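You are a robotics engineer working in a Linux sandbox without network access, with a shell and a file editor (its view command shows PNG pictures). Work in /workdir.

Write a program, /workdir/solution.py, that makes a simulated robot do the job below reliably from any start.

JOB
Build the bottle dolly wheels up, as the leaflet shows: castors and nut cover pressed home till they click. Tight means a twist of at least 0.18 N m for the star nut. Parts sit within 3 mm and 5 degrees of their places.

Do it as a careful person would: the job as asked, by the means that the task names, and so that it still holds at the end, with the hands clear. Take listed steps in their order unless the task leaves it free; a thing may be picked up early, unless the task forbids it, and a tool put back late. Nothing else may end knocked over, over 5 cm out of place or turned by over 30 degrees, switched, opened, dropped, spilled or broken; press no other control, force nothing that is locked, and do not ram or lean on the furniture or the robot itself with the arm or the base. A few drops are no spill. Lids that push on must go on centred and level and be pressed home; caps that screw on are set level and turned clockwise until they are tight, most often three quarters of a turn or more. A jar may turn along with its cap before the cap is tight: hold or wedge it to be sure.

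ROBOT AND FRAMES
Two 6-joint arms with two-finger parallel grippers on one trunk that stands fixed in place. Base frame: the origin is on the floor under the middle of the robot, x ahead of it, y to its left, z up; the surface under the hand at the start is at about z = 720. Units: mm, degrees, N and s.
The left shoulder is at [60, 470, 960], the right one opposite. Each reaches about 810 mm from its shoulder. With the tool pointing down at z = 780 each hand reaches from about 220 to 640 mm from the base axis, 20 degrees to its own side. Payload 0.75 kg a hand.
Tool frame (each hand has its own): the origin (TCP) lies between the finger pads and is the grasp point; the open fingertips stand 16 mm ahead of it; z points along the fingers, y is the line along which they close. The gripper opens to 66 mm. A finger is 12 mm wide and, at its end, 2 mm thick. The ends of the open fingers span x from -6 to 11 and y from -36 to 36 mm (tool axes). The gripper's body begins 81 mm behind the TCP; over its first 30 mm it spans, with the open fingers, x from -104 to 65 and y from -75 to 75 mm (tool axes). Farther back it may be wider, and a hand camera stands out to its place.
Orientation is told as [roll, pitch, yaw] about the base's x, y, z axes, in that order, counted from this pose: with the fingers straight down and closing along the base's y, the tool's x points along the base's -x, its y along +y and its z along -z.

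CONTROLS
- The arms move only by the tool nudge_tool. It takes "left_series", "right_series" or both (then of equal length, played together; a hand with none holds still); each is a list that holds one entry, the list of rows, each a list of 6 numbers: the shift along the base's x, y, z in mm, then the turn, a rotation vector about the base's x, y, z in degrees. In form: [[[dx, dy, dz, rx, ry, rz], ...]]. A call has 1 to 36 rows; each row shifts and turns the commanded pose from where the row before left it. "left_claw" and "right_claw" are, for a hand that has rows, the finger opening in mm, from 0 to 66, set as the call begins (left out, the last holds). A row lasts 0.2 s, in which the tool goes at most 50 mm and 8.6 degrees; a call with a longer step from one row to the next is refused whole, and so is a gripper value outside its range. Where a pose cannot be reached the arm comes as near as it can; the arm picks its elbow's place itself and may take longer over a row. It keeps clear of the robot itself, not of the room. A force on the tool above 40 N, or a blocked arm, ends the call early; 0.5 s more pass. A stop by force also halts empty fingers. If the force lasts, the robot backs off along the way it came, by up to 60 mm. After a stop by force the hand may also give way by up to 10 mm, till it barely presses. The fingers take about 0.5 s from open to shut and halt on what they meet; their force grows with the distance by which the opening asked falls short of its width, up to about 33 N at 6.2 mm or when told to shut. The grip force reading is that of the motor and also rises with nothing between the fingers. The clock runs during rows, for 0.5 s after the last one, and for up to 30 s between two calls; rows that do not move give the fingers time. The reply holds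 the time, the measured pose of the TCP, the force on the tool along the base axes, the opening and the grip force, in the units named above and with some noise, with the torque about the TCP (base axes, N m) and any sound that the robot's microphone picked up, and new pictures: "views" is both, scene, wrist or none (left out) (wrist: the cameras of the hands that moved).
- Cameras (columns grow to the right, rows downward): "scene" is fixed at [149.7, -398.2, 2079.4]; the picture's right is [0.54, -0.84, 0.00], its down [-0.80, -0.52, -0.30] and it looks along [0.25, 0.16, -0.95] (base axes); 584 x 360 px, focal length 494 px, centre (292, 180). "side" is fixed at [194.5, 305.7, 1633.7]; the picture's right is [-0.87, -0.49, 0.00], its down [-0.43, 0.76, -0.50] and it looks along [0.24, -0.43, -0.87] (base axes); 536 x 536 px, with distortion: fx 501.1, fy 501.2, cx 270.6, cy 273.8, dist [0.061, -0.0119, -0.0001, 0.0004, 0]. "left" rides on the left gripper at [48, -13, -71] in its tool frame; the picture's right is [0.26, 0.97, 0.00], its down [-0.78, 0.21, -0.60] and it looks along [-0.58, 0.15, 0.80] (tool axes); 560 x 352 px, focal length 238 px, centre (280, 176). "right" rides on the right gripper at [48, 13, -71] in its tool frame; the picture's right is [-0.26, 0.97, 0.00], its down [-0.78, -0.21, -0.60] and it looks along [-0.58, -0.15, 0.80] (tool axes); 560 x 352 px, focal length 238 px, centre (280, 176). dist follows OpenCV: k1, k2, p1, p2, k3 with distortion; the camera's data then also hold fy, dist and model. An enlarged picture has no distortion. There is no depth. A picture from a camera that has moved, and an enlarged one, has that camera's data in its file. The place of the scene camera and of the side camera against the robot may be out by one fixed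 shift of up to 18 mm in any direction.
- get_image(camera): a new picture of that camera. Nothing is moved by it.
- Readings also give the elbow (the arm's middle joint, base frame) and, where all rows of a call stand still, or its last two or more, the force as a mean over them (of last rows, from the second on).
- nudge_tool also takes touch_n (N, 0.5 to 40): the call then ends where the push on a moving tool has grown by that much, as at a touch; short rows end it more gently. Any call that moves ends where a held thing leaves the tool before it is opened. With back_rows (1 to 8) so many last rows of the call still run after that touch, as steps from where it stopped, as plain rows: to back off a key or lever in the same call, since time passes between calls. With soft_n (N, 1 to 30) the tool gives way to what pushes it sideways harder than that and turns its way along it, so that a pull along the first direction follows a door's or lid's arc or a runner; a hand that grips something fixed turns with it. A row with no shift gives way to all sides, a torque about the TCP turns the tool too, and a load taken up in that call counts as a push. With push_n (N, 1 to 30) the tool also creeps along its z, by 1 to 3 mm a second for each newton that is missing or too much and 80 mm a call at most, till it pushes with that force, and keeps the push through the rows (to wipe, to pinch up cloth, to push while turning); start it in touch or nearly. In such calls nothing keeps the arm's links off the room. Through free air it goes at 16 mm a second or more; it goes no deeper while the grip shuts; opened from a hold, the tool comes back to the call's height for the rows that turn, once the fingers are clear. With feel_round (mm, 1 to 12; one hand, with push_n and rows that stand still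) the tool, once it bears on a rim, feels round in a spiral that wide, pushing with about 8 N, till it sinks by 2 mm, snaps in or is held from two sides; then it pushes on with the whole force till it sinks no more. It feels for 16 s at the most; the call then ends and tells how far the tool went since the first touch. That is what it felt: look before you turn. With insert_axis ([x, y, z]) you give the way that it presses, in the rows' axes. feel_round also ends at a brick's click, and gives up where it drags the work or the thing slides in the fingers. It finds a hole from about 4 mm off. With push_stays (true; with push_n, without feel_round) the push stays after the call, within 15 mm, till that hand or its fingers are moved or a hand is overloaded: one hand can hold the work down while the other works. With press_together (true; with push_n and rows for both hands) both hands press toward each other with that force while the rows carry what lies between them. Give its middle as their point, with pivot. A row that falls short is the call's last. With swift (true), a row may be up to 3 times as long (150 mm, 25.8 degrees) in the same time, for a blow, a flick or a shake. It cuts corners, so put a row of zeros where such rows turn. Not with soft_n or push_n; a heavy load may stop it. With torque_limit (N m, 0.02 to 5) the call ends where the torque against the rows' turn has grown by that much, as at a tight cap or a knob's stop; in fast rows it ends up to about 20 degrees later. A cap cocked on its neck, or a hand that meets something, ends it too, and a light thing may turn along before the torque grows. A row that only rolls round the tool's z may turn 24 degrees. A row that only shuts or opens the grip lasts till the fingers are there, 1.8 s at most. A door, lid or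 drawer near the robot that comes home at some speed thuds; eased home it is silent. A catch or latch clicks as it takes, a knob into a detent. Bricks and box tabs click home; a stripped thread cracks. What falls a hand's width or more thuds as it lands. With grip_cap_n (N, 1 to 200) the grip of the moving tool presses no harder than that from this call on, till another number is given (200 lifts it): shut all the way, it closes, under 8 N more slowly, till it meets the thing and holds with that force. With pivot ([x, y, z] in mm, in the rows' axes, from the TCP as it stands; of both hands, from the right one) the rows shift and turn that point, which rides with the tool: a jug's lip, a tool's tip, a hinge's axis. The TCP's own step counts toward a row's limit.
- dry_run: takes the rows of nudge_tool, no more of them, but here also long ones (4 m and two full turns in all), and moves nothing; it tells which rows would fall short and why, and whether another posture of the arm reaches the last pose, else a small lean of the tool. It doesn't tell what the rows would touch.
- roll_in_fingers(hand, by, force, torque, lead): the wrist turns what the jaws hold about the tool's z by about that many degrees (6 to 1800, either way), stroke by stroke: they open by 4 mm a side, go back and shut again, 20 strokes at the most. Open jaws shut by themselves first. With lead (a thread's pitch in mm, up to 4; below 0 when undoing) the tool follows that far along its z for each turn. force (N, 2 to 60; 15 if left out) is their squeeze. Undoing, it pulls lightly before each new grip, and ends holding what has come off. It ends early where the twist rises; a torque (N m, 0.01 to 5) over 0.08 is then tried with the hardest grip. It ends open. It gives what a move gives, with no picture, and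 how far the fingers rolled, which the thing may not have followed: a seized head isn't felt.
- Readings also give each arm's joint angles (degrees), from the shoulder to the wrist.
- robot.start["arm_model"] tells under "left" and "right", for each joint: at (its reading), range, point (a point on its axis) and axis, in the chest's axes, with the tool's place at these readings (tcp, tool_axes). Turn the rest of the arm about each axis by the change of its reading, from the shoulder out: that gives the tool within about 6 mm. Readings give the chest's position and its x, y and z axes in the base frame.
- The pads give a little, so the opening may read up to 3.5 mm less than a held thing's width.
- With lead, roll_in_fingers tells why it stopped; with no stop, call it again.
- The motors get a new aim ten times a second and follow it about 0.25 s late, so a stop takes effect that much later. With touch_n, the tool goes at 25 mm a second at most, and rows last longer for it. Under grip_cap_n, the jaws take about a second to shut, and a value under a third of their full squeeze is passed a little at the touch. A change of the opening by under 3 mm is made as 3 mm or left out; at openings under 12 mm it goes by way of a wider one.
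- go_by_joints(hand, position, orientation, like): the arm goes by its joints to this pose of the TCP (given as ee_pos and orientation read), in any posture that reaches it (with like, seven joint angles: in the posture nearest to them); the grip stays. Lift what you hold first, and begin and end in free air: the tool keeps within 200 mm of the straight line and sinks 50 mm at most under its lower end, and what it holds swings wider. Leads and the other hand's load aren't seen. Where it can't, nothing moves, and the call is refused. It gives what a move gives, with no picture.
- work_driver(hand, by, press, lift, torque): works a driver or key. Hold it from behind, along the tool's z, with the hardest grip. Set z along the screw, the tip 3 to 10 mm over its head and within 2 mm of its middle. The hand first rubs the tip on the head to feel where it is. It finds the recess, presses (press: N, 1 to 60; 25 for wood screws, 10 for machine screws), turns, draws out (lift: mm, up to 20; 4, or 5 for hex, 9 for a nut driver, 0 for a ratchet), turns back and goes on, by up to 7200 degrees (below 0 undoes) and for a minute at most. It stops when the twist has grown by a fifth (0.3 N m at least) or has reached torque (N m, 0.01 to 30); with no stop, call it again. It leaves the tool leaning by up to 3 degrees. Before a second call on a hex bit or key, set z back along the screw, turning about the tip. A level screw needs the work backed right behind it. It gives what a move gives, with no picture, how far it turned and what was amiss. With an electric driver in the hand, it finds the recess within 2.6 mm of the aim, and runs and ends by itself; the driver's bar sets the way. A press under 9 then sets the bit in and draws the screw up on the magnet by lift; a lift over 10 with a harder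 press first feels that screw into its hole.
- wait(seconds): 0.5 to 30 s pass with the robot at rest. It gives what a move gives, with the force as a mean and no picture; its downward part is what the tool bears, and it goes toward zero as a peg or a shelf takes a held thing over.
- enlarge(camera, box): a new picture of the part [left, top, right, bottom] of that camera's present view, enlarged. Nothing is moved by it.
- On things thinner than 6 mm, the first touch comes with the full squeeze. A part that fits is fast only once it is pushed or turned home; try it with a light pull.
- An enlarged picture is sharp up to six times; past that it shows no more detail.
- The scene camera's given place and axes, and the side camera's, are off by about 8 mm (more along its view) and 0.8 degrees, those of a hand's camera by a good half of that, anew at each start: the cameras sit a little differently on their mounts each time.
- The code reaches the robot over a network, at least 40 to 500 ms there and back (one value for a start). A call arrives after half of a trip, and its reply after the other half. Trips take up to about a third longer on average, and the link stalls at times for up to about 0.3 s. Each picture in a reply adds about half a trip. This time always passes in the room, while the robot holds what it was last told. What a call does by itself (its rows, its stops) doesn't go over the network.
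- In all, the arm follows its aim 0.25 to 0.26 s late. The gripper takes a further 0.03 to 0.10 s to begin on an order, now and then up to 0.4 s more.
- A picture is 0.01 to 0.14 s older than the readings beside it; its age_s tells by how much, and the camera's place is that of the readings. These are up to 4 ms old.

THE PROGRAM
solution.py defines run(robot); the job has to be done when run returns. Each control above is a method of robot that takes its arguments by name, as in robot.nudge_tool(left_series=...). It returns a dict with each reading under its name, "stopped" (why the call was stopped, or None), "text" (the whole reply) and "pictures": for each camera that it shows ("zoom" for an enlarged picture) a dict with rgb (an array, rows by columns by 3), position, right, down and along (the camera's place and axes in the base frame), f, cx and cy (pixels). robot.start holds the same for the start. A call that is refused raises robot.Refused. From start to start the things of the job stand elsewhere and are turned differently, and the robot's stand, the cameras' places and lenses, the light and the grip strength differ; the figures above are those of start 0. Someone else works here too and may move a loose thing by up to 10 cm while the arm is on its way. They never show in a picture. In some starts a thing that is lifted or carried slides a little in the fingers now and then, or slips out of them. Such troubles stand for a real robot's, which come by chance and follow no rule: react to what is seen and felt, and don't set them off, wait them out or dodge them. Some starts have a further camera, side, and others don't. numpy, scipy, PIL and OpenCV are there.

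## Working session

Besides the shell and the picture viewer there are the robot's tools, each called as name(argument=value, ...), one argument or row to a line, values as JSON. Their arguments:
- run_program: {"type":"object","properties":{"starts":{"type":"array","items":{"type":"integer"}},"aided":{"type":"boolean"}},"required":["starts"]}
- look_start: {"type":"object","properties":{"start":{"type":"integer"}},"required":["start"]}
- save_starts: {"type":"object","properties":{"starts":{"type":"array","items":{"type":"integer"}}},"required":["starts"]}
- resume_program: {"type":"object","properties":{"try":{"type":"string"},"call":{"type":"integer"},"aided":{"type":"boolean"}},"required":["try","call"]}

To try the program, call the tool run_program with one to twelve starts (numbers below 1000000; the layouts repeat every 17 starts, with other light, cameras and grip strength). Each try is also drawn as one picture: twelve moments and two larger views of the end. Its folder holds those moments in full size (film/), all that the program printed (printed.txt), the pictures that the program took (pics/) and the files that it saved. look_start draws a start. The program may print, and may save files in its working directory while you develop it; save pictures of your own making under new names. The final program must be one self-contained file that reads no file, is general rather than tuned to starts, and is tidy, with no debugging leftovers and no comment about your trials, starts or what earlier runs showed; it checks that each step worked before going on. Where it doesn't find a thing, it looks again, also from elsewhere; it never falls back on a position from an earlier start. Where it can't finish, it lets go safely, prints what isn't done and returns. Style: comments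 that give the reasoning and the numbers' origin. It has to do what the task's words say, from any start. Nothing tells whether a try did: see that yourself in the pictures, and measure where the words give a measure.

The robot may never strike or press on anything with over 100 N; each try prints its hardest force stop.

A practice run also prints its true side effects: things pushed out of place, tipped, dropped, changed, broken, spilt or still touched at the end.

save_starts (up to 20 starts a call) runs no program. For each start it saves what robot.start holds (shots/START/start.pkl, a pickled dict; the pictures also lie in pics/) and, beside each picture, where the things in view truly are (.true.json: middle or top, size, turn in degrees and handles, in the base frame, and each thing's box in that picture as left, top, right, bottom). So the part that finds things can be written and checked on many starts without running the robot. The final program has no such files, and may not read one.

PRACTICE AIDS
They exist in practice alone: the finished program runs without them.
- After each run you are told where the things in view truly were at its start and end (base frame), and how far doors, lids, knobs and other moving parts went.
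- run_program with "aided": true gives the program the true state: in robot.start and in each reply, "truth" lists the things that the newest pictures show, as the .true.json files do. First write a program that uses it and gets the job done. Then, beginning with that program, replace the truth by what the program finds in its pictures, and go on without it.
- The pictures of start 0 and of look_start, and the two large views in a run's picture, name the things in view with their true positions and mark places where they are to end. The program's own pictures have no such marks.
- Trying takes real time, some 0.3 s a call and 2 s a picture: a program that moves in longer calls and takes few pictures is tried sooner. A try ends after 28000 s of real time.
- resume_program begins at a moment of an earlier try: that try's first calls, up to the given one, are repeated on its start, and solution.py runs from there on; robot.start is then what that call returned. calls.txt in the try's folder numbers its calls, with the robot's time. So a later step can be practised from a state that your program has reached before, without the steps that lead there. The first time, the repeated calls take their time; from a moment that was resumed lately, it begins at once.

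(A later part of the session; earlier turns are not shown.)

```bash
cd /workdir; cat src/g_look.py src/h_calibrate.py
```

```text
# ---------------------------------------------------------------------------------------------
# Looking for things: first with the scene camera, then closely with a hand's.
# ---------------------------------------------------------------------------------------------

# The tool's turns that are tried for a look. What lies ahead on the tool's axis shows between the
# fingertips.
VIEW_AXES = np.array([rz(yaw) @ ry(lean) @ rx(roll) @ DOWN_AXES for yaw in range(-180, 180, 15)
                      for lean in range(-48, 37, 12) for roll in range(-30, 31, 15)])
# Doubts about a pose, along and about the base's axes: of a thing that may lie anyhow, and of one
# that stands flat.
LOOSE, STANDING = np.array([10, 10, 6, 10, 10, 15.0]), np.array([10, 10, 3, 1, 1, 15.0])
# Squares (x, y, reach) that cover the table as far as the hands can get.
FIELD = [(x, y, 135) for y in (-530, -260, 10, 280) for x in (340, 610)]
# The share of a thing's edges that must be in view to find it, and to follow it from a known pose.
LEAST_SEEN, GLIMPSE = 0.25, 0.008


def convincing(sighting, least_seen=LEAST_SEEN, bar=0.78):
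    """Right fits bear out some 75 % of the edges, wrong ones 55 % at the most."""
    return sighting.edges + sighting.colour / 4 > bar and sighting.colour > 0.3 and sighting.seen > least_seen


class Lookout(Bench):
    def __init__(self, robot):
        super().__init__(robot)
        self.lens = dict(robot.start['pictures']['scene'])
        self.scene = camera_pose(self.lens)

    def overhead(self, points):
        """A picture from the scene camera, enlarged about these points."""
        data = enlarged(self.robot, 'scene', self.lens, self.scene, points)
        hands = [part for hand in (self.left, self.right) for part in hand.body(hand.q) + hand.fingers()]
        return Picture(data, self.scene, hands + [(ROBOT_DECK, pose())])

    def in_the_way(self, picture, centre, radius, subject=None):
        """The known things that may hide some of a ball from the camera, and the other hand."""
        eye = picture.pose[:3, 3]
        farther = max(self.left, self.right, key=lambda hand: np.linalg.norm((hand.tool @ hand.mount)[:3, 3] - eye))
        return [(shape, where) for shape, where in [(t.shape, t.pose) for t in self.things if t is not subject]
                + farther.fingers() + farther.body(farther.q) + [(ROBOT_DECK, pose())]
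                if np.linalg.norm(np.cross(place(where, shape.centre) - centre, unit(eye - centre))) < shape.radius + radius]

    def vacant(self, shape, where, subject=None):
        """Whether a shape could be there, without being in the table or in a known thing."""
        core = place(where, thinned(shape.skin - 2 * shape.skin_normals, 200))
        near = [t for t in self.things if t is not subject and t.kind not in (TRAY, RACK)
                and np.linalg.norm(t.centre - place(where, shape.centre)) < t.shape.radius + shape.radius]
        return (core[:, 2].min() > TABLE - 6
                and all(np.mean(t.shape.depth(place(inv(t.pose), core)) > 0) < 0.15 for t in near))

    def explained(self, picture, point):
        """Whether what the picture shows at a point is a known part, before or behind it."""
        eye = picture.pose[:3, 3]
        beyond = point + 60 * unit(point - eye)
        return any(t.shape.hides(place(inv(t.pose), eye), place(inv(t.pose), [beyond]))[0]
                   for t in self.things if t.kind not in (TRAY, RACK))

    def examine(self, picture, shape, guesses, spread, subject=None, capture=4.0, free=False, least_seen=LEAST_SEEN):
        """The best fit from some guessed poses; with free, of those clear of all other things."""
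        def best_of(starts, spread, best):
            for where in starts:
                view = picture.behind(self.in_the_way(picture, place(where, shape.centre), shape.radius, subject))
                sighting = fit(view, shape, where, spread, capture=capture)
                if (sighting.score > best.score and sighting.seen > least_seen
                        and (not free or self.vacant(shape, sighting.pose, subject))):
                    best = sighting
            return best

        found = best_of(guesses, spread, Sighting(pose()))
        if shape is CASTOR.shape and subject not in (self.left.load, self.right.load) and place(found.pose, AXLE)[2] > TABLE + 51:
            # Only an upright castor has its wheel so high. From above the wheel hides the fork, which
            # alone would tell that.
            upright = [pose(place(found.pose, AXLE), rz(heading(found.pose[:3, 1]) + turn)) @ pose(-AXLE) for turn in (-90, 90)]
            upright = best_of(upright, np.minimum(spread, STANDING), Sighting(pose()))
            found = upright if upright.score > found.score - 0.05 else found
        if shape is ARM.shape and free and found.edges > 0.4:
            # Only its ends tell which way round an arm lies, and which way up.
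            found = best_of([found.pose @ turned(pose(), 180 * axis, (0, 0, 16.1)) for axis in np.eye(3)], spread, found)
        return found

    def doubt(self, picture, kind, stances):
        """The scene camera is too far off to tell a thing's height, or a slight tilt."""
        loose = kind is CASTOR or any(s[2, 2] < 0.99 for s in stances)
        distant = [1, 1, 0.1, 1, 1, 1] if loose else [1, 1, 0.1, 0.05, 0.05, 1]
        return (LOOSE if loose else STANDING) * (distant if picture.pose is self.scene else 1)

    def identify(self, picture, thing, reach, stances):
        """Searches round a thing's place for it, in all these stances."""
        shape, spread, guesses = thing.shape, self.doubt(picture, thing.kind, stances), []
        capture = [6, 6, 6, 20, 20, 20 if shape.radius < 50 else 5]  # from how far off a fit gets there
        for _, where in sweep(picture, shape, stances, thing.centre, reach, 3)[:200]:
            apart = (offset(where, guess, shape.centre) for guess in guesses)
            if (len(guesses) < 8 and all(np.linalg.norm(a / capture) > 1 for a in apart)
                    and self.vacant(shape, where, thing)):
                guesses.append(where)
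        best = self.examine(picture, shape, guesses, spread, thing, free=True)
        for _ in range(3 * (spread[3] > 1)):  # a fair fit may lie beside a good one
            if 0.42 < best.edges < 0.68:
                guesses = [moved(best.pose, np.r_[0, 0, 0, turn], shape.centre)
                           for turn in np.vstack([np.eye(3), -np.eye(3)]) * 14]
                best = max(best, self.examine(picture, shape, guesses, spread, thing, free=True),
                           key=lambda s: s.score)
        return best

    def recognise(self, picture, thing, reach, rare):
        """Rare stances come last, as some have so few edges that they fit too easily."""
        best = self.identify(picture, thing, reach, thing.kind.usual)
        if rare and thing.kind.rare and not convincing(best):
            best = max(best, self.identify(picture, thing, reach, thing.kind.rare), key=lambda s: s.score)
        return best

    def spot(self, eye, kind, square, wanted, rare=False):
        """Up to so many new things of a kind in a square (x, y, reach), in pictures from an eye.
        A wide picture only proposes places; a close picture of each decides."""
        centre, reach = np.array([*square[:2], TABLE + 20]), square[2]
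        around = reach + kind.shape.radius
        picture = eye(centre + box((-around, around), (-around, around), (0,)))
        found, tried, stances = [], [], kind.usual + kind.rare * rare
        few = stances if len(stances) < 200 else stances[:24] + stances[24::5]
        for score, where in sweep(picture, kind.shape, few, centre, reach, wanted + 3):
            thing = Thing(kind, where)
            if score < 0.4 or len(found) == wanted or len(tried) == wanted + 4:
                break
            if (thing.centre[0] > 180 and all(np.linalg.norm(thing.centre - t) > 25 for t in tried)
                    and self.vacant(kind.shape, where) and not self.explained(picture, thing.centre)):
                tried.append(thing.centre)
                sighting = self.recognise(eye(thing.surround(30)), thing, 25, rare)
                if convincing(sighting, 0.45):
                    thing.pose = sighting.pose
                    found.append(thing)
                    self.things.append(thing)
        return found

    def locate(self, hand, thing, thorough=False):
        """Corrects a thing's pose from where the hand is, and returns whether it was found. It
        is expected at its last place, but it may have turned, or someone may have moved it by up
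        to 10 cm. A small share of something as big as the dolly is enough to follow it."""
        kind, picture, guess = thing.kind, hand.picture(thing.surround(15)), thing.at_rest
        held = thing is self.other(hand).load
        spread = (10, 10, 10, 3, 3, 3) if held else LOOSE if thing.tilt > 5 else STANDING
        least_seen = LEAST_SEEN if thing.shape.radius < 80 else 0.08
        best = self.examine(picture, thing.shape, [guess], spread, thing, least_seen=least_seen)
        as_it_lay = [turned(guess, turn * UP, thing.centre) for turn in ([0] if held else range(-36, 37, 6))]
        for reach, anyhow in ((20, False), (20, not held), (110, not held)):
            if convincing(best, least_seen) and not (thorough and reach == 20):
                break
            picture = picture if reach == 20 else hand.picture(thing.surround(reach))
            found = (self.recognise(picture, thing, reach, thorough and reach == 20) if anyhow
                     else self.identify(picture, thing, reach, as_it_lay))
            best = max(best, found, key=lambda s: s.score)
        if convincing(best, least_seen):
            thing.pose = kind.nearest_twin(best.pose, thing.pose)
        return convincing(best, least_seen)

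    def locate_neighbours(self, hand, thing, correction):
        """Corrects the poses of what the fingers have to miss when they go for a thing. They may
        need the same correction as the thing itself did."""
        picture = hand.picture(thing.surround(70))
        for other in self.things:
            if other is not thing and other.shape.distance(place(inv(other.pose), [thing.centre]), 70) < 70:
                tray = other.kind in (TRAY, RACK)
                guesses = [other.at_rest]
                if 2 < np.linalg.norm(correction) < 20:
                    guesses.append(shifted(other.at_rest, correction))
                spread = (4, 4, 1, 0.1, 0.1, 1) if tray else (3,) * 6
                sighting = self.examine(picture, other.shape, guesses, spread, other, least_seen=0.12 if tray else LEAST_SEEN)
                if convincing(sighting) or tray and sighting.edges > 0.5:
                    other.pose = sighting.pose
                if tray:  # its height counts only against the thing, which stands in it or beside it
                    inside = (np.abs(place(inv(other.pose), thing.centre)) < other.shape.hull.max(0))[:2].all()
                    error = place(thing.pose, thing.shape.hull)[:, 2].min() - inside * TRAY_FLOOR - other.pose[2, 3]
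                    other.pose = shifted(other.pose, (abs(error) < 7) * error * UP)

    def inspect(self, hand, thing, thorough=False):
        """Goes to look at a thing, if need be from two sides, and returns whether it was found."""
        first, before = None, thing.centre
        for _ in range(2):
            self.view(hand, thing.centre, 60 + 0.7 * thing.shape.radius, first)
            if self.locate(hand, thing, thorough):
                self.locate_neighbours(hand, thing, (thing.centre - before) * [1, 1, 0])
                return True
            first = hand.q
        return False

    def nearer_hand(self, point):
        return self.left if point[1] > 0 and self.left.calibrated else self.right

    def search(self, kind, wanted, likely):
        """Looks for things of a kind till so many are known: in the likely squares and then all
        over the table, with the scene camera and then with the hands' cameras."""
        everywhere = sorted(FIELD, key=lambda square: np.hypot(*np.subtract(square[:2], likely[0][:2])))
        for squares, by_hand in itertools.product((likely, everywhere), (False, True)):
            for square in squares:
                missing = wanted - len(self.all(kind))
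                if missing <= 0:
                    return
                hand = self.nearer_hand(square)
                if by_hand:
                    self.park(self.other(hand))
                    try:
                        self.view(hand, np.array([*square[:2], TABLE]), 300)
                    except Setback:
                        continue
                else:
                    self.park(self.left, self.right)
                self.spot(hand.picture if by_hand else self.overhead, kind, square, missing, by_hand or squares is everywhere)
        if len(self.all(kind)) < wanted:
            raise Setback(f'a {kind.name} is nowhere in sight')

    def viewpoints(self, hand, point, back):
        """Postures for a look at a point from about back mm ahead of the fingers, the best first:
        steep, unstrained, near at hand, and with nothing in the line of sight."""
        backs = np.repeat([back, 1.5 * back, 2.2 * back], len(VIEW_AXES))
        axes = np.tile(VIEW_AXES, (3, 1, 1))
        # The free view spans 30 degrees, from along the tool's axis to the fingertips.
        aside = LENSES[hand.side][0] - np.tan(np.radians(15)) * (backs - LENSES[hand.side][2])
        tools = pose(point - backs[:, None] * axes[:, :, 2] - aside[:, None] * axes[:, :, 0], axes)
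        postures, eyes = hand.joints(tools), (tools @ hand.mount)[:, :3, 3]
        costs = (hand.strain(tools) + (angle_between(eyes - point, UP) / 25) ** 2
                 + 0.4 * travel_time(postures, hand.q) + 3 * (backs / back - 1))
        for k in cheapest(costs, 300):
            if self.room(hand, postures[k], 66) >= ROOM:
                yield postures[k]

    def view(self, hand, point, back, unlike=None):
        """Takes a hand where it sees a point, from another side than from the posture unlike."""
        for q in self.viewpoints(hand, point, back):
            if unlike is None or angle_between(*((hand.tool_at(p) @ hand.mount)[:3, 3] - point for p in (q, unlike))) > 20:
                return self.go(hand, q, 2, None if hand.load else 66)
        raise Setback(f'the {hand.side} hand cannot get a view')


# ---------------------------------------------------------------------------------------------
# Calibration. The joints read up to 4 degrees wrong, each by a constant amount, and the cameras
# sit a few mm off. Both follow from looking at the hub from several postures.
# ---------------------------------------------------------------------------------------------

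class Calibration:
    """Unknown are six joint offsets, the camera's shift and turn on its mount, and the hub's
    x, y, z and yaw."""

    DOUBT = np.array([2.5] * 6 + [5] * 3 + [0.5] * 3 + [200, 200, 2.5, 60])
    NOISE = np.repeat([0.3, 0.1], 3)  # what this model leaves unexplained in a sighting

    def __init__(self, hand, hub):
        self.hand = hand
        self.prior = np.r_[np.zeros(12), hub[:2, 3], TABLE, heading(hub[:3, 0])]
        self.guess, self.covariance = self.prior, np.diag(self.DOUBT ** 2)
        self.reads, self.seen, self.weights, self.tints, self.misfit = [], [], [], [], 0.0

    @property
    def hub(self):
        return pose(self.guess[12:15], rz(self.guess[15]))

    def mount(self, guess):
        return self.hand.given_mount @ pose(guess[6:9], rot(guess[9:12]))

    def misses(self, guess, reads, seen):
        hubs = forward(self.hand.side, reads + guess[:6]) @ self.mount(guess) @ seen
        return np.c_[(hubs[:, :3, :3] - np.eye(3)) @ HUB.shape.centre + hubs[:, :3, 3] - guess[12:15],
                     rotvec(hubs[:, :3, :3] @ rz(-guess[15]))]

    def add(self, picture, sighting):
        self.reads.append(self.hand.q)
        self.tints.append(picture.tint(HUB.shape, sighting.pose))
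        self.seen.append(inv(picture.pose) @ HUB.nearest_twin(sighting.pose, self.hub))
        covariance = np.linalg.inv(sighting.information) + np.diag(self.NOISE ** 2)
        self.weights.append(np.linalg.cholesky(np.linalg.inv(covariance)).T)
        reads, seen, weights = np.array(self.reads), np.array(self.seen), np.array(self.weights)
        result = least_squares(lambda guess: np.r_[(weights @ self.misses(guess, reads, seen)[..., None]).ravel(),
                                                   (guess - self.prior) / self.DOUBT], self.guess)
        self.guess, self.covariance = result.x, np.linalg.inv(result.jac.T @ result.jac)
        self.misfit = np.sqrt(np.mean(result.fun ** 2))
        self.hand.offsets, self.hand.mount = self.guess[:6].copy(), self.mount(self.guess)

    def telling_postures(self):
        """Postures that look at the hub, in the order of how much they would tell for their time."""
        axes = np.tile(VIEW_AXES, (3, 1, 1))
        backs = np.repeat([105, 150, 210], len(VIEW_AXES))
        tools = pose(place(self.hub, HUB.shape.centre) - backs[:, None] * axes[:, :, 2], axes)
        # The first looks keep higher, as the hand may yet be 40 mm lower than it reads.
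        lowest = TABLE + (150 if len(self.reads) < 3 else 118)
        tools = tools[(self.hand.strain(tools) < 0.5) & (tools[:, 2, 3] > lowest)]
        reads, seen = self.hand.joints(tools), inv(tools @ self.hand.mount) @ self.hub
        slopes = np.stack([self.misses(self.guess + 0.01 * step, reads, seen) for step in np.eye(16)], -1)
        slopes = (slopes - self.misses(self.guess, reads, seen)[..., None]) / 0.01 / (2 * self.NOISE[:, None])
        gain = np.linalg.slogdet(np.eye(6) + slopes @ self.covariance @ np.swapaxes(slopes, 1, 2))[1]
        slant = angle_between((tools @ self.hand.mount)[:, :3, 3] - self.hub[:3, 3], UP)
        cost = 0.25 * travel_time(reads, self.hand.q) + (np.maximum(slant - 25, 0) / 15) ** 2 + 2 * strain(reads)
        return reads[np.argsort(cost - gain)]


class Surveyor(Lookout):
    def spot_hub(self):
        """The hub's pose as the scene camera sees it, with the hands out of its way."""
        self.park(self.left, self.right)
        squares = [(*hub.centre[:2], 20) for hub in self.all(HUB)] + [(430, -40, 240), (430, -40, 400)]
        self.things = [thing for thing in self.things if thing.kind is not HUB]
        for square in squares:
            for hub in self.spot(self.overhead, HUB, square, 1):
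                self.lens['white'] = self.overhead(hub.surround(5)).tint(HUB.shape, hub.pose)
                return hub.pose
        raise Setback('the hub is not in sight')

    def sight_hub(self, hand, calibration):
        hub, = self.all(HUB)
        hub.pose = calibration.hub
        for reach, slack in ((20, 0), (45, 28), (150, 42))[len(calibration.reads) < 3:]:
            picture = hand.picture(hub.surround(reach))
            guesses = [found for height in range(-slack, slack + 1, 14) for found in sweep(
                picture, HUB.shape, [shifted(s, height * UP) for s in HUB.usual], hub.centre, reach, 1)[:2]]
            guesses = [where for _, where in sorted(guesses, key=lambda found: -found[0])[:3]]
            sighting = self.examine(picture, HUB.shape, guesses, (30, 30, 30, 8, 8, 8), hub, 6)
            if convincing(sighting):
                return calibration.add(picture, sighting)

    def calibrate(self, hand):
        """Calibrates a hand, and makes it agree with the scene camera about the hub. The first
        hand then sets the scene camera's place, and the scene camera that of the second."""
        before = self.spot_hub()
        if self.wall is None:
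            self.first_x, self.wall = before[0, 3], pose([before[0, 3] + 150, -250, TABLE])
        hand.offsets, hand.base, hand.mount = np.zeros(6), np.zeros(3), hand.given_mount
        calibration, visited = Calibration(hand, before), []
        while len(calibration.reads) < 9 and len(visited) < 14 and calibration.misfit < 4:
            fresh = (q for q in calibration.telling_postures()[:400] if all(travel_time(q, v) > 0.3 for v in visited))
            goal = next((q for q in fresh if self.room(hand, q, 66) >= ROOM), None)
            if goal is None:
                break
            visited.append(goal)
            self.go(hand, goal, 3, 66)
            self.sight_hub(hand, calibration)
        after = HUB.nearest_twin(self.spot_hub(), calibration.hub)
        if np.linalg.norm(after[:2, 3] - before[:2, 3]) > 3:
            raise Setback('the hub was moved while the hand looked at it')
        if len(calibration.reads) < 6 or calibration.misfit > 2.5:
            raise Setback(f'the looks of the {hand.side} hand at the hub do not agree')
        hand.lens['white'], hand.calibrated = np.median(calibration.tints, 0), True
        twist = wrap(heading(after[:3, 0]) - heading(calibration.hub[:3, 0]))
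        hand.offsets[0] += twist
        hand.base = UP * (TABLE - calibration.hub[2, 3])
        seen = shifted(turned(calibration.hub, twist * UP, SHOULDERS[hand.side]), hand.base)
        if hand is self.right:
            self.scene = shifted(self.scene, seen[:3, 3] - after[:3, 3])
            self.all(HUB)[0].pose = seen
        else:
            hand.base += (after[:3, 3] - seen[:3, 3]) * [1, 1, 0]
```

```bash
cd /workdir; cat src/i_handle.py
```

```text
# ---------------------------------------------------------------------------------------------
# Picking up and putting down.
# ---------------------------------------------------------------------------------------------

class Grips:
    """Ways to hold a part: the tool's poses in the part's frame and what each costs, with the
    part's width between the fingers and their opening on the way there. Flat faces can only slide
    and turn between the pads."""

    def __init__(self, girth, opening, choices, flat=False):
        self.girth, self.opening, self.flat = girth, opening, flat
        self.tools, self.costs = (np.array(column) for column in zip(*choices))

    def bite(self):
        """The space that the fingertips sweep as they close."""
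        return Shape([(box((-6, 6), (-self.opening / 2, self.opening / 2), (8, 16)), 'dark')], spacing=1.0)

    def only(self, choices):
        return Grips(self.girth, self.opening, choices, self.flat)


def backed(tool, distance):
    return tool @ pose([0, 0, -distance])


def from_above(point, turn, lean=0, roll=0):
    """With lean below 0 the fingers point away from the camera's side."""
    return pose(point, rz(turn) @ ry(lean) @ rx(roll) @ DOWN_AXES)


def by_the_middle(heights, turns, leans, rolls=(0,)):
    """Grips with the fingertips, which stand 16 mm ahead of the tool's point, at the first of these
    heights or, for want of room, at a later one."""
    return [(backed(from_above((0, 0, height + 5 + abs(lean) / 14), turn, lean, roll), 11),
             (lean / 15) ** 2 + (roll / 6) ** 2 + 1.5 * k)
            for k, height in enumerate(heights) for turn in turns for lean in leans for roll in rolls]


BY_STUD = Grips(13, 40, by_the_middle((30,), range(0, 360, 15), range(-40, 41, 8)))
BY_BOSS = Grips(37.4, 56, by_the_middle((6,), range(0, 360, 15), range(-30, 31, 6)))
BY_FLANGE = Grips(45, 60, by_the_middle((2, 5, 7.5), range(0, 360, 12), range(-48, 49, 6), (0, -8, 8)))
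UPRIGHT = Grips(45, 62, by_the_middle((1,), range(0, 360, 5), (0,)))
BY_RIM = Grips(28, 42, by_the_middle((2, 4.5), range(0, 360, 15), range(-36, 37, 6)))
BY_SIDES = Grips(30, 44, [(from_above((x, 0, 23), 180, lean), (lean / 20) ** 2 + (x + 5) / 30)
                          for x in (-5, 7, 20) for lean in range(-30, 11, 5)], flat=True)
BY_WAIST = Grips(30, 44, [(from_above((0, 0, 23), turn, lean), (lean / 20) ** 2)
                          for turn in (0, 180) for lean in range(-30, 31, 10)])
# Leaning across an arm holds it by its edges, which will do for carrying it.
ANYHOW = Grips(30, 48, [(from_above((x, 0, 23 + 0.3 * abs(roll)), turn, lean, roll),
                         (lean / 25) ** 2 + (roll / 10) ** 2 + abs(x) / 25)
                        for x in (-25, 0, 25) for turn in (0, 180) for lean in range(-40, 41, 10)
                        for roll in range(-36, 37, 6)])
# The wheel is on the far side from the camera, which would else see nothing of the fork.
BY_EARS = Grips(27.8, 48, [(from_above((4, 0, 43), 0, lean), (lean / 15) ** 2) for lean in range(-25, 26, 5)],
                flat=True)
# The gripper leans away from the wheel, if at all, to leave room there for the other hand.
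BY_STEM = Grips(11, 28, [(pose((0, 0, 5), rz(around) @ ry(90)) @ backed(from_above((0, 0, 0), turn, side * lean), short),
                          (lean / 20) ** 2 + (short - 5) / 5)
                         for around in range(0, 360, 10) for turn, side in ((0, 1), (180, -1))
                         for lean in (0, 15, 30) for short in (5, 9, 12)])
# These only do for carrying a fallen castor: on the ears, on the fork's edges and across the wheel.
ROUGH = [Grips(27.8, 40, [(pose(point, ry(around)) @ backed(from_above((0, 0, 0), turn), short), (short - 5) / 6)
                          for point in ((3, 0, 36), AXLE) for around in range(-135, 136, 15)
                          for turn in (0, 180) for short in (5, 11)]),
         Grips(25.8, 38, [(pose((0.8, 0, 25), rx(side * 90) @ ry(around)) @ backed(from_above((0, 0, 0), turn, lean), short),
                           (short - 10) / 5 + (around / 20) ** 2)
                          for side in (1, -1) for around in (-20, 0, 20) for turn in (90, 270)
                          for lean in range(-45, 46, 15) for short in (10, 16, 22)]),
         Grips(40, 51, [(pose(AXLE, rx(side * 90)) @ backed(from_above((0, 0, 0), turn + aside, lean, roll), short),
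                         1 + (short - 10) / 4 + (roll / 15) ** 2 + (aside / 60) ** 2)
                        for side in (1, -1) for turn in (90, 270) for aside in range(-60, 61, 15)
                        for lean in range(-45, 46, 15) for roll in (-12, 0, 12) for short in (10, 14)])]
# For pressing with the fingertips, which stand TIP_GAP over the part: on the cover's top, and astride
# the wheel so that it cannot roll away.
TIP_GAP = 5.0
ON_TOP = {COVER: Grips(14, 14, [(from_above((0, 0, 26 + TIP_GAP), turn), 0) for turn in range(0, 360, 15)]),
          CASTOR: Grips(18, 18, [(from_above((AXLE[0], 0, 86 + TIP_GAP), turn), 0) for turn in (90, 270)])}


class Handler(Surveyor):
    def clear_at(self, hand, tool, openings, ignore=(), extra=()):
        """The room for the gripper at a pose and on its way in."""
        obstacles = self.obstacles(hand, ignore) + list(extra)
        return min(self.gap(hand.fingers(backed(tool, back), opening) + hand.body(hand.joints(backed(tool, back))),
                            obstacles, 6) for back, opening in itertools.product((0, 15, 35), openings))

    def choose(self, hand, thing, grips, targets=None):
        """The best of these grips on a thing with which it can be taken to one of the targets
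        (poses for the thing), as (cost, tool in the thing's frame); None if there is none."""
        tools = thing.pose @ grips.tools
        costs = (grips.costs + hand.strain(tools) + hand.strain(backed(tools, 55))
                 + 0.1 * travel_time(hand.joints(tools), hand.q) + (angle_between(tools[:, :3, 2], -UP) / 45) ** 4)
        # A quick test against the table and the robot's deck spares most of the full ones.
        body = np.vstack([place(at, thinned(shape.skin, 150)) for shape, at in hand.fingers(pose(), grips.opening) + [(PALM, pose())]])
        points = body @ np.swapaxes(tools[:, :3, :3], 1, 2) + tools[:, None, :3, 3]
        inside = [((points > solid.min(0)) & (points < solid.max(0))).all(2) for solid in ROBOT_DECK.corners]
        costs[np.any(inside + [points[..., 2] < TABLE], (0, 2))] = np.inf
        for failed in thing.failed:
            costs += 3 * np.exp(-np.sum((grips.tools - failed) ** 2 * [4, 4, 4, 0.01], (1, 2)))
        if targets is not None:
            ends = np.array(targets)[None] @ grips.tools[:, None]
            later = (hand.strain(ends) + hand.strain(shifted(ends, 50 * UP))
                     + 0.1 * travel_time(hand.joints(ends), hand.joints(tools)[:, None]))
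            costs = costs + later.min(1)
        obstacles, best = self.obstacles(hand), None
        trays = [(tray.shape, tray.pose) for tray in self.all(TRAY) + self.all(RACK)]
        for k in cheapest(costs, 400):
            if best and costs[k] > best[0]:
                break
            # A tray's thin rim must not get between the fingers, which would take the tray along.
            room = self.gap([(grips.bite, tools[k])], trays, 4)
            if room <= 1 or self.gap(hand.fingers(tools[k], grips.opening) + [(PALM, tools[k])], obstacles, 2) <= 1:
                continue
            room = min(room, self.clear_at(hand, tools[k], [grips.opening]),
                       self.clear_at(hand, tools[k], [grips.girth], [thing]))
            cost = costs[k] + (4 - min(room, 4)) ** 2 / 3
            if room > 1 and (best is None or cost < best[0]) and (targets is None or any(
                    self.clear_at(hand, ends[k, j], [grips.girth + 12], [thing]) > 1 for j in cheapest(later[k], 6))):
                best = cost, grips.tools[k]
        return best

    def usable(self, hand, thing, grips):
        """Those of the grips that a hand can take on a thing as it lies, if any, with their costs there."""
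        choices = [self.choose(hand, thing, grips.only([one])) for one in zip(grips.tools, grips.costs)]
        choices = [choice for choice in choices if choice]
        return grips.only([(tool, cost - min(c for c, _ in choices)) for cost, tool in choices]) if choices else grips

    def reach_for(self, hand, thing, grips, grip):
        """Brings the open fingers round a thing, after a last look at it from just before."""
        skin = place(inv(grip), thing.shape.skin)
        mouth = max(20 - skin[(np.abs(skin[:, :2]) < [14, 40]).all(1), 2].min(), 3)
        self.go(hand, hand.joints(backed(thing.pose @ grip, max(55, mouth + 10))), 2, grips.opening)
        before = thing.pose
        if not self.locate(hand, thing):
            raise Lost(thing)
        if np.linalg.norm(offset(thing.pose, before, grip[:3, 3]) / [8, 8, 8, 8, 8, 8]) > 1:
            raise Setback(f'the {thing.kind.name} was not where it had been')
        tool, hand.clicked = thing.pose @ grip, False
        hand.check(hand.shift(hand.line_up(tool, tool[:3, 2], mouth, within=1.0)))
        miss = tool[:3, 3] - hand.tool[:3, 3]
        if np.linalg.norm(miss) > 6:
            hand.shift(-tool[:3, 2] * mouth)
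            raise Setback(f'the fingers did not get round the {thing.kind.name}')
        if miss @ tool[:3, 2] > 1:
            hand.check(hand.shift(tool[:3, 2] * (miss @ tool[:3, 2])))

    def close_on(self, hand, thing, grips, grip):
        hold = inv(hand.tool) @ thing.pose
        hand.grip(0)
        if not -5 < hand.width - grips.girth < 6:
            hand.grip(grips.opening)
            hand.shift(-hand.tool[:3, 2] * 40)
            raise Setback(f'the fingers did not get hold of the {thing.kind.name}')
        hand.load, hand.girth, hand.grips, hand.meant = thing, hand.width, grips, grip
        hand.hold = hand.squared(hold)

    def measure_hold(self, hand):
        """Finds how the load sits in the fingers, which shift it as they close and may let it slide.
        As it must be there, a lower bar will do: the dark parts show few edges from so near, and
        glare may hide the colour."""
        thing, picture, flat = hand.load, hand.picture(hand.load.surround(6)), hand.grips.flat
        hold = hand.squared(hand.hold) if flat else hand.hold
        doubt = np.kron(np.eye(2), hand.tool[:3, :3]) * ((4, 0.7, 4, 1, 5, 0.8) if flat else (3, 3, 3, 4, 4, 4))
        slips = np.vstack([np.eye(6), -np.eye(6)])[::2] * [7, 7, 7, 12, 12, 12]
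        best, spread = Sighting(thing.pose), doubt @ doubt.T
        for steps in ([np.zeros(6)], slips):
            guesses, capture = [hand.tool @ moved(hold, step, inv(hold)[:3, 3]) for step in steps], 4
            if hand.grips is BY_EARS:
                guesses, capture = [castor_from_behind(picture, guesses, spread)], 0
            best = max(best, self.examine(picture, thing.shape, guesses, spread, thing, capture),
                       key=lambda sighting: sighting.score - 0.02 * (sighting is not best))
            if best.edges > 0.66:
                break
        found = best.edges + max(best.colour, 0.5) / 4 > 0.68
        if found:
            thing.pose, hand.hold = best.pose, inv(hand.tool) @ best.pose
        return found

    def grasp(self, hand, things, grips, targets=None):
        """Looks at whichever of the things is the easiest to take to one of the targets, and shuts
        the fingers on it."""
        for thing in things[:1] if len(things) == 1 else self.by_ease(hand, things, grips, targets):
            if not self.inspect(hand, thing):
                raise Lost(thing)
            choice = self.choose(hand, thing, grips, targets)
            if choice:
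                thing.source = thing.pose
                thing.failed.append(choice[1])
                self.reach_for(hand, thing, grips, choice[1])
                self.close_on(hand, thing, grips, choice[1])
                thing.failed.clear()
                return
        raise NoGrip(f'the {hand.side} hand finds no grip on the {things[0].kind.name}')

    def by_ease(self, hand, things, grips, targets):
        choices = [(self.choose(hand, thing, grips, targets), thing) for thing in things]
        return [thing for _, thing in sorted((c for c in choices if c[0]), key=lambda c: c[0][0] - 9 * c[1].stray)]

    def lift(self, hand, height=40):
        """Lifts the load straight up, and then if need be out from under the robot's deck."""
        start = hand.tool
        ends = [hand.joints(shifted(start, (ahead, 0, height))) for ahead in (0, 20, 40)]
        deck = [self.gap([(hand.load.shape, hand.tool_at(q) @ hand.hold)], [(ROBOT_DECK, pose())], 12) for q in ends]
        hand.follow(hand.straight(shifted(start, min(height, 24) * UP), 8) + [ends[np.argmax(deck)]], pace=10, rest=1)
        self.measure_hold(hand)

    def let_go(self, hand, back=45):
        before = hand.tool
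        hand.relax()
        if hand.load in self.things and np.linalg.norm((hand.tool - before)[:3, 3]) > 10:
            raise Setback(f'the {hand.load.kind.name} has come off its support')
        opening, hand.load = hand.girth + 16, None
        hand.grip(opening)
        hand.follow(hand.straight(backed(hand.tool, back), 10), pace=15, rest=1)

    def meeting(self, giver, taker, grips):
        """Where the giver should hold its load, and by which of the grips the taker should get it
        there. Both hands point down as far as they can, and keep low in case it falls."""
        aloft = pose(2 * TABLE * UP)  # whether the fingers miss each other does not depend on where they meet
        holding = giver.fingers(aloft @ inv(giver.hold)) + [(PALM, aloft @ inv(giver.hold))]
        rooms = np.array([self.gap(taker.fingers(tool, grips.opening) + taker.fingers(tool, grips.girth) + [(PALM, tool)],
                                   holding, 4) for tool in aloft @ grips.tools])
        fares = grips.costs + np.where(rooms > 0.5, (4 - rooms) ** 2 / 3, np.inf)
        places = box(range(270, 480, 50), range(-160, 161, 40), range(810, 980, 40))
        turns, options = Rotation.random(4000, random_state=0).as_matrix(), []
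        for j in cheapest(fares, 3):
            pointing = np.array([inv(giver.hold)[:3, 2], grips.tools[j, :3, 2]])
            poses = pose(places[:, None], turns[((turns @ pointing.T)[:, 2] < -0.35).all(1)]).reshape(-1, 4, 4)
            tools, takes = poses @ inv(giver.hold), poses @ grips.tools[j]
            costs = (fares[j] + (poses[:, 2, 3] - TABLE) / 120 + giver.strain(tools) + giver.strain(backed(tools, 45))
                     + taker.strain(takes) + taker.strain(backed(takes, 70)))
            options += [(costs[k], giver.joints(tools[k]), takes[k], grips.tools[j]) for k in cheapest(costs, 400)]
        for _, q, take, grip in sorted(options, key=lambda option: option[0]):
            if (self.room(giver, q) >= ROOM and self.room(taker, taker.joints(take), grips.opening) >= ROOM
                    and self.clear_at(taker, take, [grips.opening], [giver.load], giver.body(q)) > 4):
                return q, grip
        raise Setback('the hands cannot meet')

    def hand_over(self, giver, grips, target):
        """Passes the load to the other hand, by one of the grips with which that gets to the target."""
        taker, thing, ends = self.other(giver), giver.load, target @ grips.tools
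        later = 2 * (taker.strain(ends) + taker.strain(shifted(ends, 50 * UP)))
        self.park(taker)
        posture, grip = self.meeting(giver, taker, grips.only(zip(grips.tools, grips.costs + later)))
        self.go(giver, posture, 2)
        # The arms may disagree by some mm up here, so the taker goes by its own looks.
        self.go(taker, taker.joints(backed(thing.pose @ grip, 75)), 2, grips.opening)
        if not self.locate(taker, thing):
            giver.grip(0)
            giver.check(True)
            raise Setback(f'the {thing.kind.name} is not to be seen in the {giver.side} hand')
        self.reach_for(taker, thing, grips, grip)
        self.close_on(taker, thing, grips, grip)
        giver.load = None
        self.let_go(giver)
        self.park(giver)

    def put_down(self, hand, targets):
        """Sets the load on the table or a tray, at the handiest of the targets."""
        thing, tools = hand.load, np.reshape(targets, (-1, 4, 4)) @ inv(hand.hold)
        costs = hand.strain(tools) + hand.strain(shifted(tools, 40 * UP)) + 0.1 * travel_time(hand.joints(tools), hand.q)
        best = next((k for k in cheapest(costs, 40) if self.clear_at(hand, tools[k], [hand.girth + 12]) > -2), None)
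        if best is None:
            raise Setback(f'there is no room to put down the {thing.kind.name}')
        self.go(hand, hand.joints(shifted(tools[best], 30 * UP)))
        hand.check(hand.shift(hand.line_up(shifted(tools[best], -3 * UP), -UP, 9, within=2.0), pace=3))
        self.let_go(hand)
        thing.pose = pose([*thing.pose[:2, 3], targets[best][2, 3]], targets[best][:3, :3])

    def drag(self, hand, thing, grips):
        """With the fingertips on its top, draws a thing out of a corner to where it can be gripped."""
        start, tips, options = thing.pose, ON_TOP[thing.kind], []
        for step in prism(circle(18, step=30)[1:], 0, 0)[:12]:
            thing.pose = shifted(start, step)
            options += [(choice[0], tuple(step)) for choice in [self.choose(hand, thing, grips)] if choice]
        thing.pose = start
        choice = self.choose(hand, thing, tips)
        if not options or not choice:
            raise NoGrip(f'the {thing.kind.name} cannot be got at')
        self.reach_for(hand, thing, tips, choice[1])
        hand.shift(-TIP_GAP * UP, pace=2.5)
        tool, step = hand.tool, np.array(min(options)[1])
        hand.check(hand.press([shifted(tool, share * step) for share in (0, 0.5, 1)], 6, pace=3))
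        thing.pose = shifted(thing.pose, (hand.tool - tool)[:3, 3] * [1, 1, 0])
        hand.relax()
        hand.follow(hand.straight(backed(hand.tool, 40), 10), pace=15, rest=1)

    def move(self, hand, things, grips, targets):
        """Takes one of the things, or the one already held, to one of the targets."""
        if not hand.load:
            self.park(self.other(hand))
            self.grasp(hand, things, grips, targets)
            self.lift(hand)
        self.put_down(hand, targets)
```

```bash
cd /workdir; cat src/j_dolly.py
```

```text
# ---------------------------------------------------------------------------------------------
# The dolly as far as it is built: where it stands, and bringing parts to their seats on it.
# ---------------------------------------------------------------------------------------------

class Seat:
    """A place for a part: its pose on the member that bears it, and the point of the part that has
    to find the way in. That point is still clear at the height mouth above its place; it is known
    to be in when it is lower than entered and less than slack aside. A part that is held far from
    that point tips when it is held up, and so seems lower by give mm for each newton."""

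    def __init__(self, kind, bearer, at, mouth, entered, slack=4.0, point=(0, 0, 0), give=0.0):
        self.kind, self.bearer, self.at, self.point = kind, bearer, at, np.array(point)
        self.mouth, self.entered, self.slack, self.give = mouth, entered, slack, give
        self.part = None


class Builder(Handler):
    def __init__(self, robot):
        super().__init__(robot)
        self.hub = Thing(HUB, pose())
        self.members = [self.hub]  # with poses in the dolly's frame

    @property
    def dolly(self):
        return next(thing for thing in self.things if thing.kind.name in ('hub', 'dolly'))

    def mounted(self, kind):
        return [member for member in self.members if member.kind is kind]

    def target(self, seat, like=None):
        """A seat's pose; for a part that may be turned anyhow, with the turn of like."""
        where = self.dolly.pose @ seat.bearer.pose @ seat.at
        return where if like is None or seat.kind.repeats == 1 else nearest_turn(where, like, 0)

    def rebuild(self):
        dolly = self.dolly
        dolly.kind = assembly([(member.kind, member.pose) for member in self.members])
        dolly.shape = dolly.kind.shape

    def misfit(self, thing, seat):
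        """The shift and turn by which a part is off a seat."""
        return offset(thing.pose, self.target(seat, thing.pose), seat.point)

    def engaged(self, thing, seat, push=0.0):
        off = self.misfit(thing, seat)
        return (np.linalg.norm(off[:2]) < seat.slack and -4 < off[2] < seat.entered - seat.give * push
                and np.linalg.norm(off[3:5]) < 15)

    def seated(self, thing, seat):
        """The task allows 3 mm and 5 degrees."""
        off = offset(thing.pose, self.target(seat, thing.pose), thing.shape.centre)
        return np.linalg.norm(off[:2]) < 3 and abs(off[2]) < 3 and np.linalg.norm(off[3:]) < 4.5

    def track(self, hand, seat):
        """Refits the dolly in a picture of a seat's surroundings, and then by itself the member
        that bears the seat, as each has some play. Returns the dolly's sighting. The end of one
        arm is enough to follow a dolly that has stayed put, but not one that has turned."""
        dolly, reach = self.dolly, 50 + seat.kind.shape.radius
        picture = hand.picture(place(self.target(seat), seat.point) + box((-reach, reach), (-reach, reach), (0,)))
        picture = picture.behind(self.in_the_way(picture, dolly.centre, dolly.shape.radius, dolly))
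        level = dolly.at_rest
        whole = fit(picture, dolly.shape, dolly.pose, (3, 3, 1, 0.1, 0.1, 0.4), level, 2.5)
        # Pressing may have shifted it by some mm, and screwing turned it.
        steps = [(*shift, 0, 0, 0, 0) for radius in (4, 9) for shift in circle(radius, step=180 / radius + 15)[1:]]
        steps += [(0, 0, 0, 0, 0, turn) for turn in (-4, 4, -9, 9, -15, 15)]
        for step in steps:
            if whole.weakest > 0.6 or whole.seen < GLIMPSE / 2:
                break
            spread = (6, 6, 1, 0.1, 0.1, 1.5 + abs(step[5]))
            sighting = fit(picture, dolly.shape, moved(dolly.pose, np.array(step), np.zeros(3)), spread, level, 3.5)
            whole = max(whole, sighting, key=lambda s: s.score * (s.seen > whole.seen / 2))
        if convincing(whole, GLIMPSE):
            dolly.pose = whole.pose
            self.refit(picture, seat.bearer)
        return whole

    def sight(self, hand, seat):
        """Brings the dolly's pose up to date, however far it has moved within the picture."""
        return (convincing(self.track(hand, seat), GLIMPSE)
                or self.locate(hand, self.dolly) and convincing(self.track(hand, seat), GLIMPSE))

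    def refit(self, picture, member):
        frame = self.dolly.pose
        view = picture.behind([(m.shape, frame @ m.pose) for m in self.members if m is not member])
        sighting = fit(view, member.shape, frame @ member.pose, (1.5, 1.5, 0.02, 0.02, 0.02, 1), capture=2.5)
        if convincing(sighting):
            member.pose = inv(frame) @ sighting.pose

    def best_spot(self):
        """Where to build: the right hand must reach the middle upright, to press and turn there;
        the dolly must be free to turn; and the nearer to the left hand the better. Other people's
        things may lie beyond the place where the hub was found."""
        spots = box(np.arange(250, 620, 5), np.arange(-220, 150, 5), (TABLE,))
        # The table's edge is not seen, but it is no farther off than the trays' near corners.
        edge = min(place(t.pose, t.shape.hull)[:, 0].min() for t in self.all(TRAY) + self.all(RACK))
        room = np.min([cKDTree(place(t.pose, t.shape.skin)[:, :2]).query(spots[:, :2])[0]
                       for t in self.things if t not in (self.dolly, self.left.load, self.right.load)], 0) - DOLLY_RADIUS
        right, left = (np.linalg.norm((spots - SHOULDERS[side])[:, :2], axis=1) for side in ('right', 'left'))
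        front = max(edge - 10, 235) + ARM_RADIUS + SOCKET_X
        shortfalls = [22 - room, right - 555, front - spots[:, 0], spots[:, 0] - max(self.first_x, front) - 15]
        return spots[np.argmin(left + sum(np.maximum(s, 0) ** 2 for s in shortfalls) / 4)]

    def slide(self, hand, goal, rise=-2):
        """With the fingers on the dolly, slides and turns it on the table. As a rule they bear down
        a little, so as not to lift an arm off its peg."""
        dolly = self.dolly
        start, grip = dolly.pose, inv(dolly.pose) @ hand.tool
        change = offset(goal, start, np.zeros(3)) * [1, 1, 0, 0, 0, 1]
        count = int(max(np.linalg.norm(change[:3]) / 10, abs(change[5]) / 5)) + 1
        hand.follow([hand.joints(shifted(moved(start, change * k / count, np.zeros(3)), rise * UP) @ grip)
                     for k in range(1, count + 1)], pace=12, rest=1)
        dolly.pose = moved(start, offset(hand.tool @ inv(grip), start, np.zeros(3)) * [1, 1, 0, 0, 0, 1], np.zeros(3))

    def vantages(self, hand, seat, tool):
        """Postures near a tool pose from which the camera sees a seat past the load."""
        bearer = self.dolly.pose @ seat.bearer.pose
        marks = place(bearer, thinned(seat.bearer.shape.points, 150))
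        weights = 1 / (30 + np.linalg.norm(marks - place(self.target(seat), seat.point), axis=1))
        options = []
        for radius, angle, height in itertools.product((35, 60, 85, 115), range(0, 360, 30), (0, 30, 60)):
            there = shifted(tool, rz(angle) @ [radius, 0, height])
            if np.isfinite(hand.strain(there)):
                view = View(hand.lens, there @ hand.mount, hand.fingers(there) + [(hand.load.shape, there @ hand.hold)])
                seen = np.average(view.shows(marks), weights=weights)
                options.append(((radius + height) / 600 - seen + 0.2 * hand.strain(there), hand.joints(there)))
        return (q for _, q in sorted(options, key=lambda option: option[0]) if self.room(hand, q) > 8)

    def take_aim(self, hand, seat, target):
        """Looks at the seat from beside it, and at the load."""
        over = shifted(target, (seat.mouth + 30) * UP) @ inv(hand.hold)
        for q in itertools.islice(self.vantages(hand, seat, over), 0, 9, 4):
            self.go(hand, q, 2)
            held = self.measure_hold(hand)
            if self.sight(hand, seat) and held:
                return
        raise Lost(self.dolly) if held else Setback(f'the {seat.kind.name} is not to be seen in the fingers')

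    def hover(self, hand, seat, target, aside):
        """Brings the load 4 mm over its seat's mouth, and aside of it by so much outward from the
        shoulder and to the left. Looks from there correct the aim. Returns the step down to the mouth."""
        outward = unit((target[:3, 3] - SHOULDERS[hand.side]) * [1, 1, 0])
        bias = aside[0] * outward + aside[1] * np.cross(UP, outward)
        for _ in range(3):
            mouth = shifted(self.target(seat, target), seat.mouth * UP + bias) @ inv(hand.hold)
            if np.linalg.norm(mouth[:3, 3] - hand.tool[:3, 3]) > 30:
                self.go(hand, hand.joints(shifted(mouth, 25 * UP)))
            step = hand.line_up(mouth, -UP, 4, place(hand.hold, seat.point))
            self.measure_hold(hand)
            sighting = self.track(hand, seat)
            if sighting.seen > 0.14 and not convincing(sighting, GLIMPSE):
                self.lift(hand, 25)
                raise Lost(self.dolly)
            off = self.misfit(hand.load, seat)[:3] - bias
            if np.linalg.norm(off[:2] - outward[:2] * (off @ outward) / 2) < 0.8:
                break
        return unit(step) * max(off[2] - seat.mouth, 0)

    def enter(self, hand, seat, target, aside):
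        """Lowers the load a little way into its seat, and returns whether it went in. The load may
        tip in the fingers instead, so a look has to tell how far it has got."""
        for step in (self.hover(hand, seat, target, aside) - (seat.mouth - seat.entered + 3) * UP, -3 * UP):
            hand.check(hand.shift(step, pace=2.5))
            if hand.clicked:
                return True
            if self.misfit(hand.load, seat)[2] > seat.entered + 1.8:
                break
            self.measure_hold(hand)
            self.track(hand, seat)
            if self.engaged(hand.load, seat, max(hand.force[2] - 2.5, 0)):  # friction reads as 2.5 N
                return True
        self.lift(hand, 12)
        return False

    def insert(self, hand, seat, target, short=0.5):
        """Gets the load into the mouth of its seat. A hand that is held up slides away from its
        shoulder as its aim sinks on; so it starts a little short."""
        if self.engaged(hand.load, seat):
            return
        for attempt, aside in enumerate(((0, 0), (0, 0), (1.5, 0), (-1.5, 0), (0, 1.2), (0, -1.2), (3, 0), (-3, 0))):
            if attempt % 4 == 0:
                self.take_aim(hand, seat, target)
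            if self.enter(hand, seat, target, np.subtract(aside, (short, 0))):
                return
        raise Setback(f'the {seat.kind.name} would not go onto its seat')

    def lower(self, hand, seat):
        """Lowers the load onto its seat. If it binds, it is rocked down."""
        hand.check(hand.shift(-UP * (self.misfit(hand.load, seat)[2] + 2), pace=4))
        if self.misfit(hand.load, seat)[2] > 3:
            target = self.target(seat, hand.load.pose)
            turns = 2 * np.vstack([np.eye(3), -np.eye(3), np.zeros(3)])
            hand.check(hand.press([moved(target, np.r_[0, 0, 0, turn], seat.point) @ inv(hand.hold) for turn in turns], 6, 3))

    def bear_on(self, hand, seat, grip):
        """With the tool at this pose in its frame, presses a part down ever harder till it clicks,
        or till the fingers have slid past it. About three quarters of the push arrive. A push is
        never quite upright, and the dolly slides along with it by up to 7 mm."""
        start = hand.tool @ inv(grip)
        for push in range(16, 53, 6):
            part = hand.tool @ inv(grip)
            target = self.target(seat, part)
            height = offset(part, target, seat.point)[2]
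            slid = height < -3 or np.linalg.norm((part - start)[:2, 3]) > 10
            if hand.clicked or slid or not hand.press([shifted(target, height * UP) @ grip], push):
                break
        self.dolly.pose = shifted(self.dolly.pose, (hand.tool @ inv(grip) - start)[:3, 3] * [1, 1, 0])

    def count_in(self, thing, seat, where):
        seat.part = Thing(thing.kind, inv(self.dolly.pose) @ where)
        self.things.remove(thing)
        self.members.append(seat.part)
        self.rebuild()

    def confirm(self, hand, thing, seat):
        """Checks by a look that a part that was let go sits on its seat, and counts it in."""
        thing.pose = self.target(seat, thing.pose)
        for fresh_view in (False, True):
            if fresh_view:
                self.view(hand, thing.centre, 110, hand.q)
            if self.locate(hand, thing) and self.sight(hand, seat) and self.seated(thing, seat):
                where = self.target(seat, thing.pose)
                play = offset(thing.pose, where, seat.point) * [0.5, 0.5, 0, 0, 0, 1]
                return self.count_in(thing, seat, moved(where, play, seat.point))
        raise Lost(thing)
```

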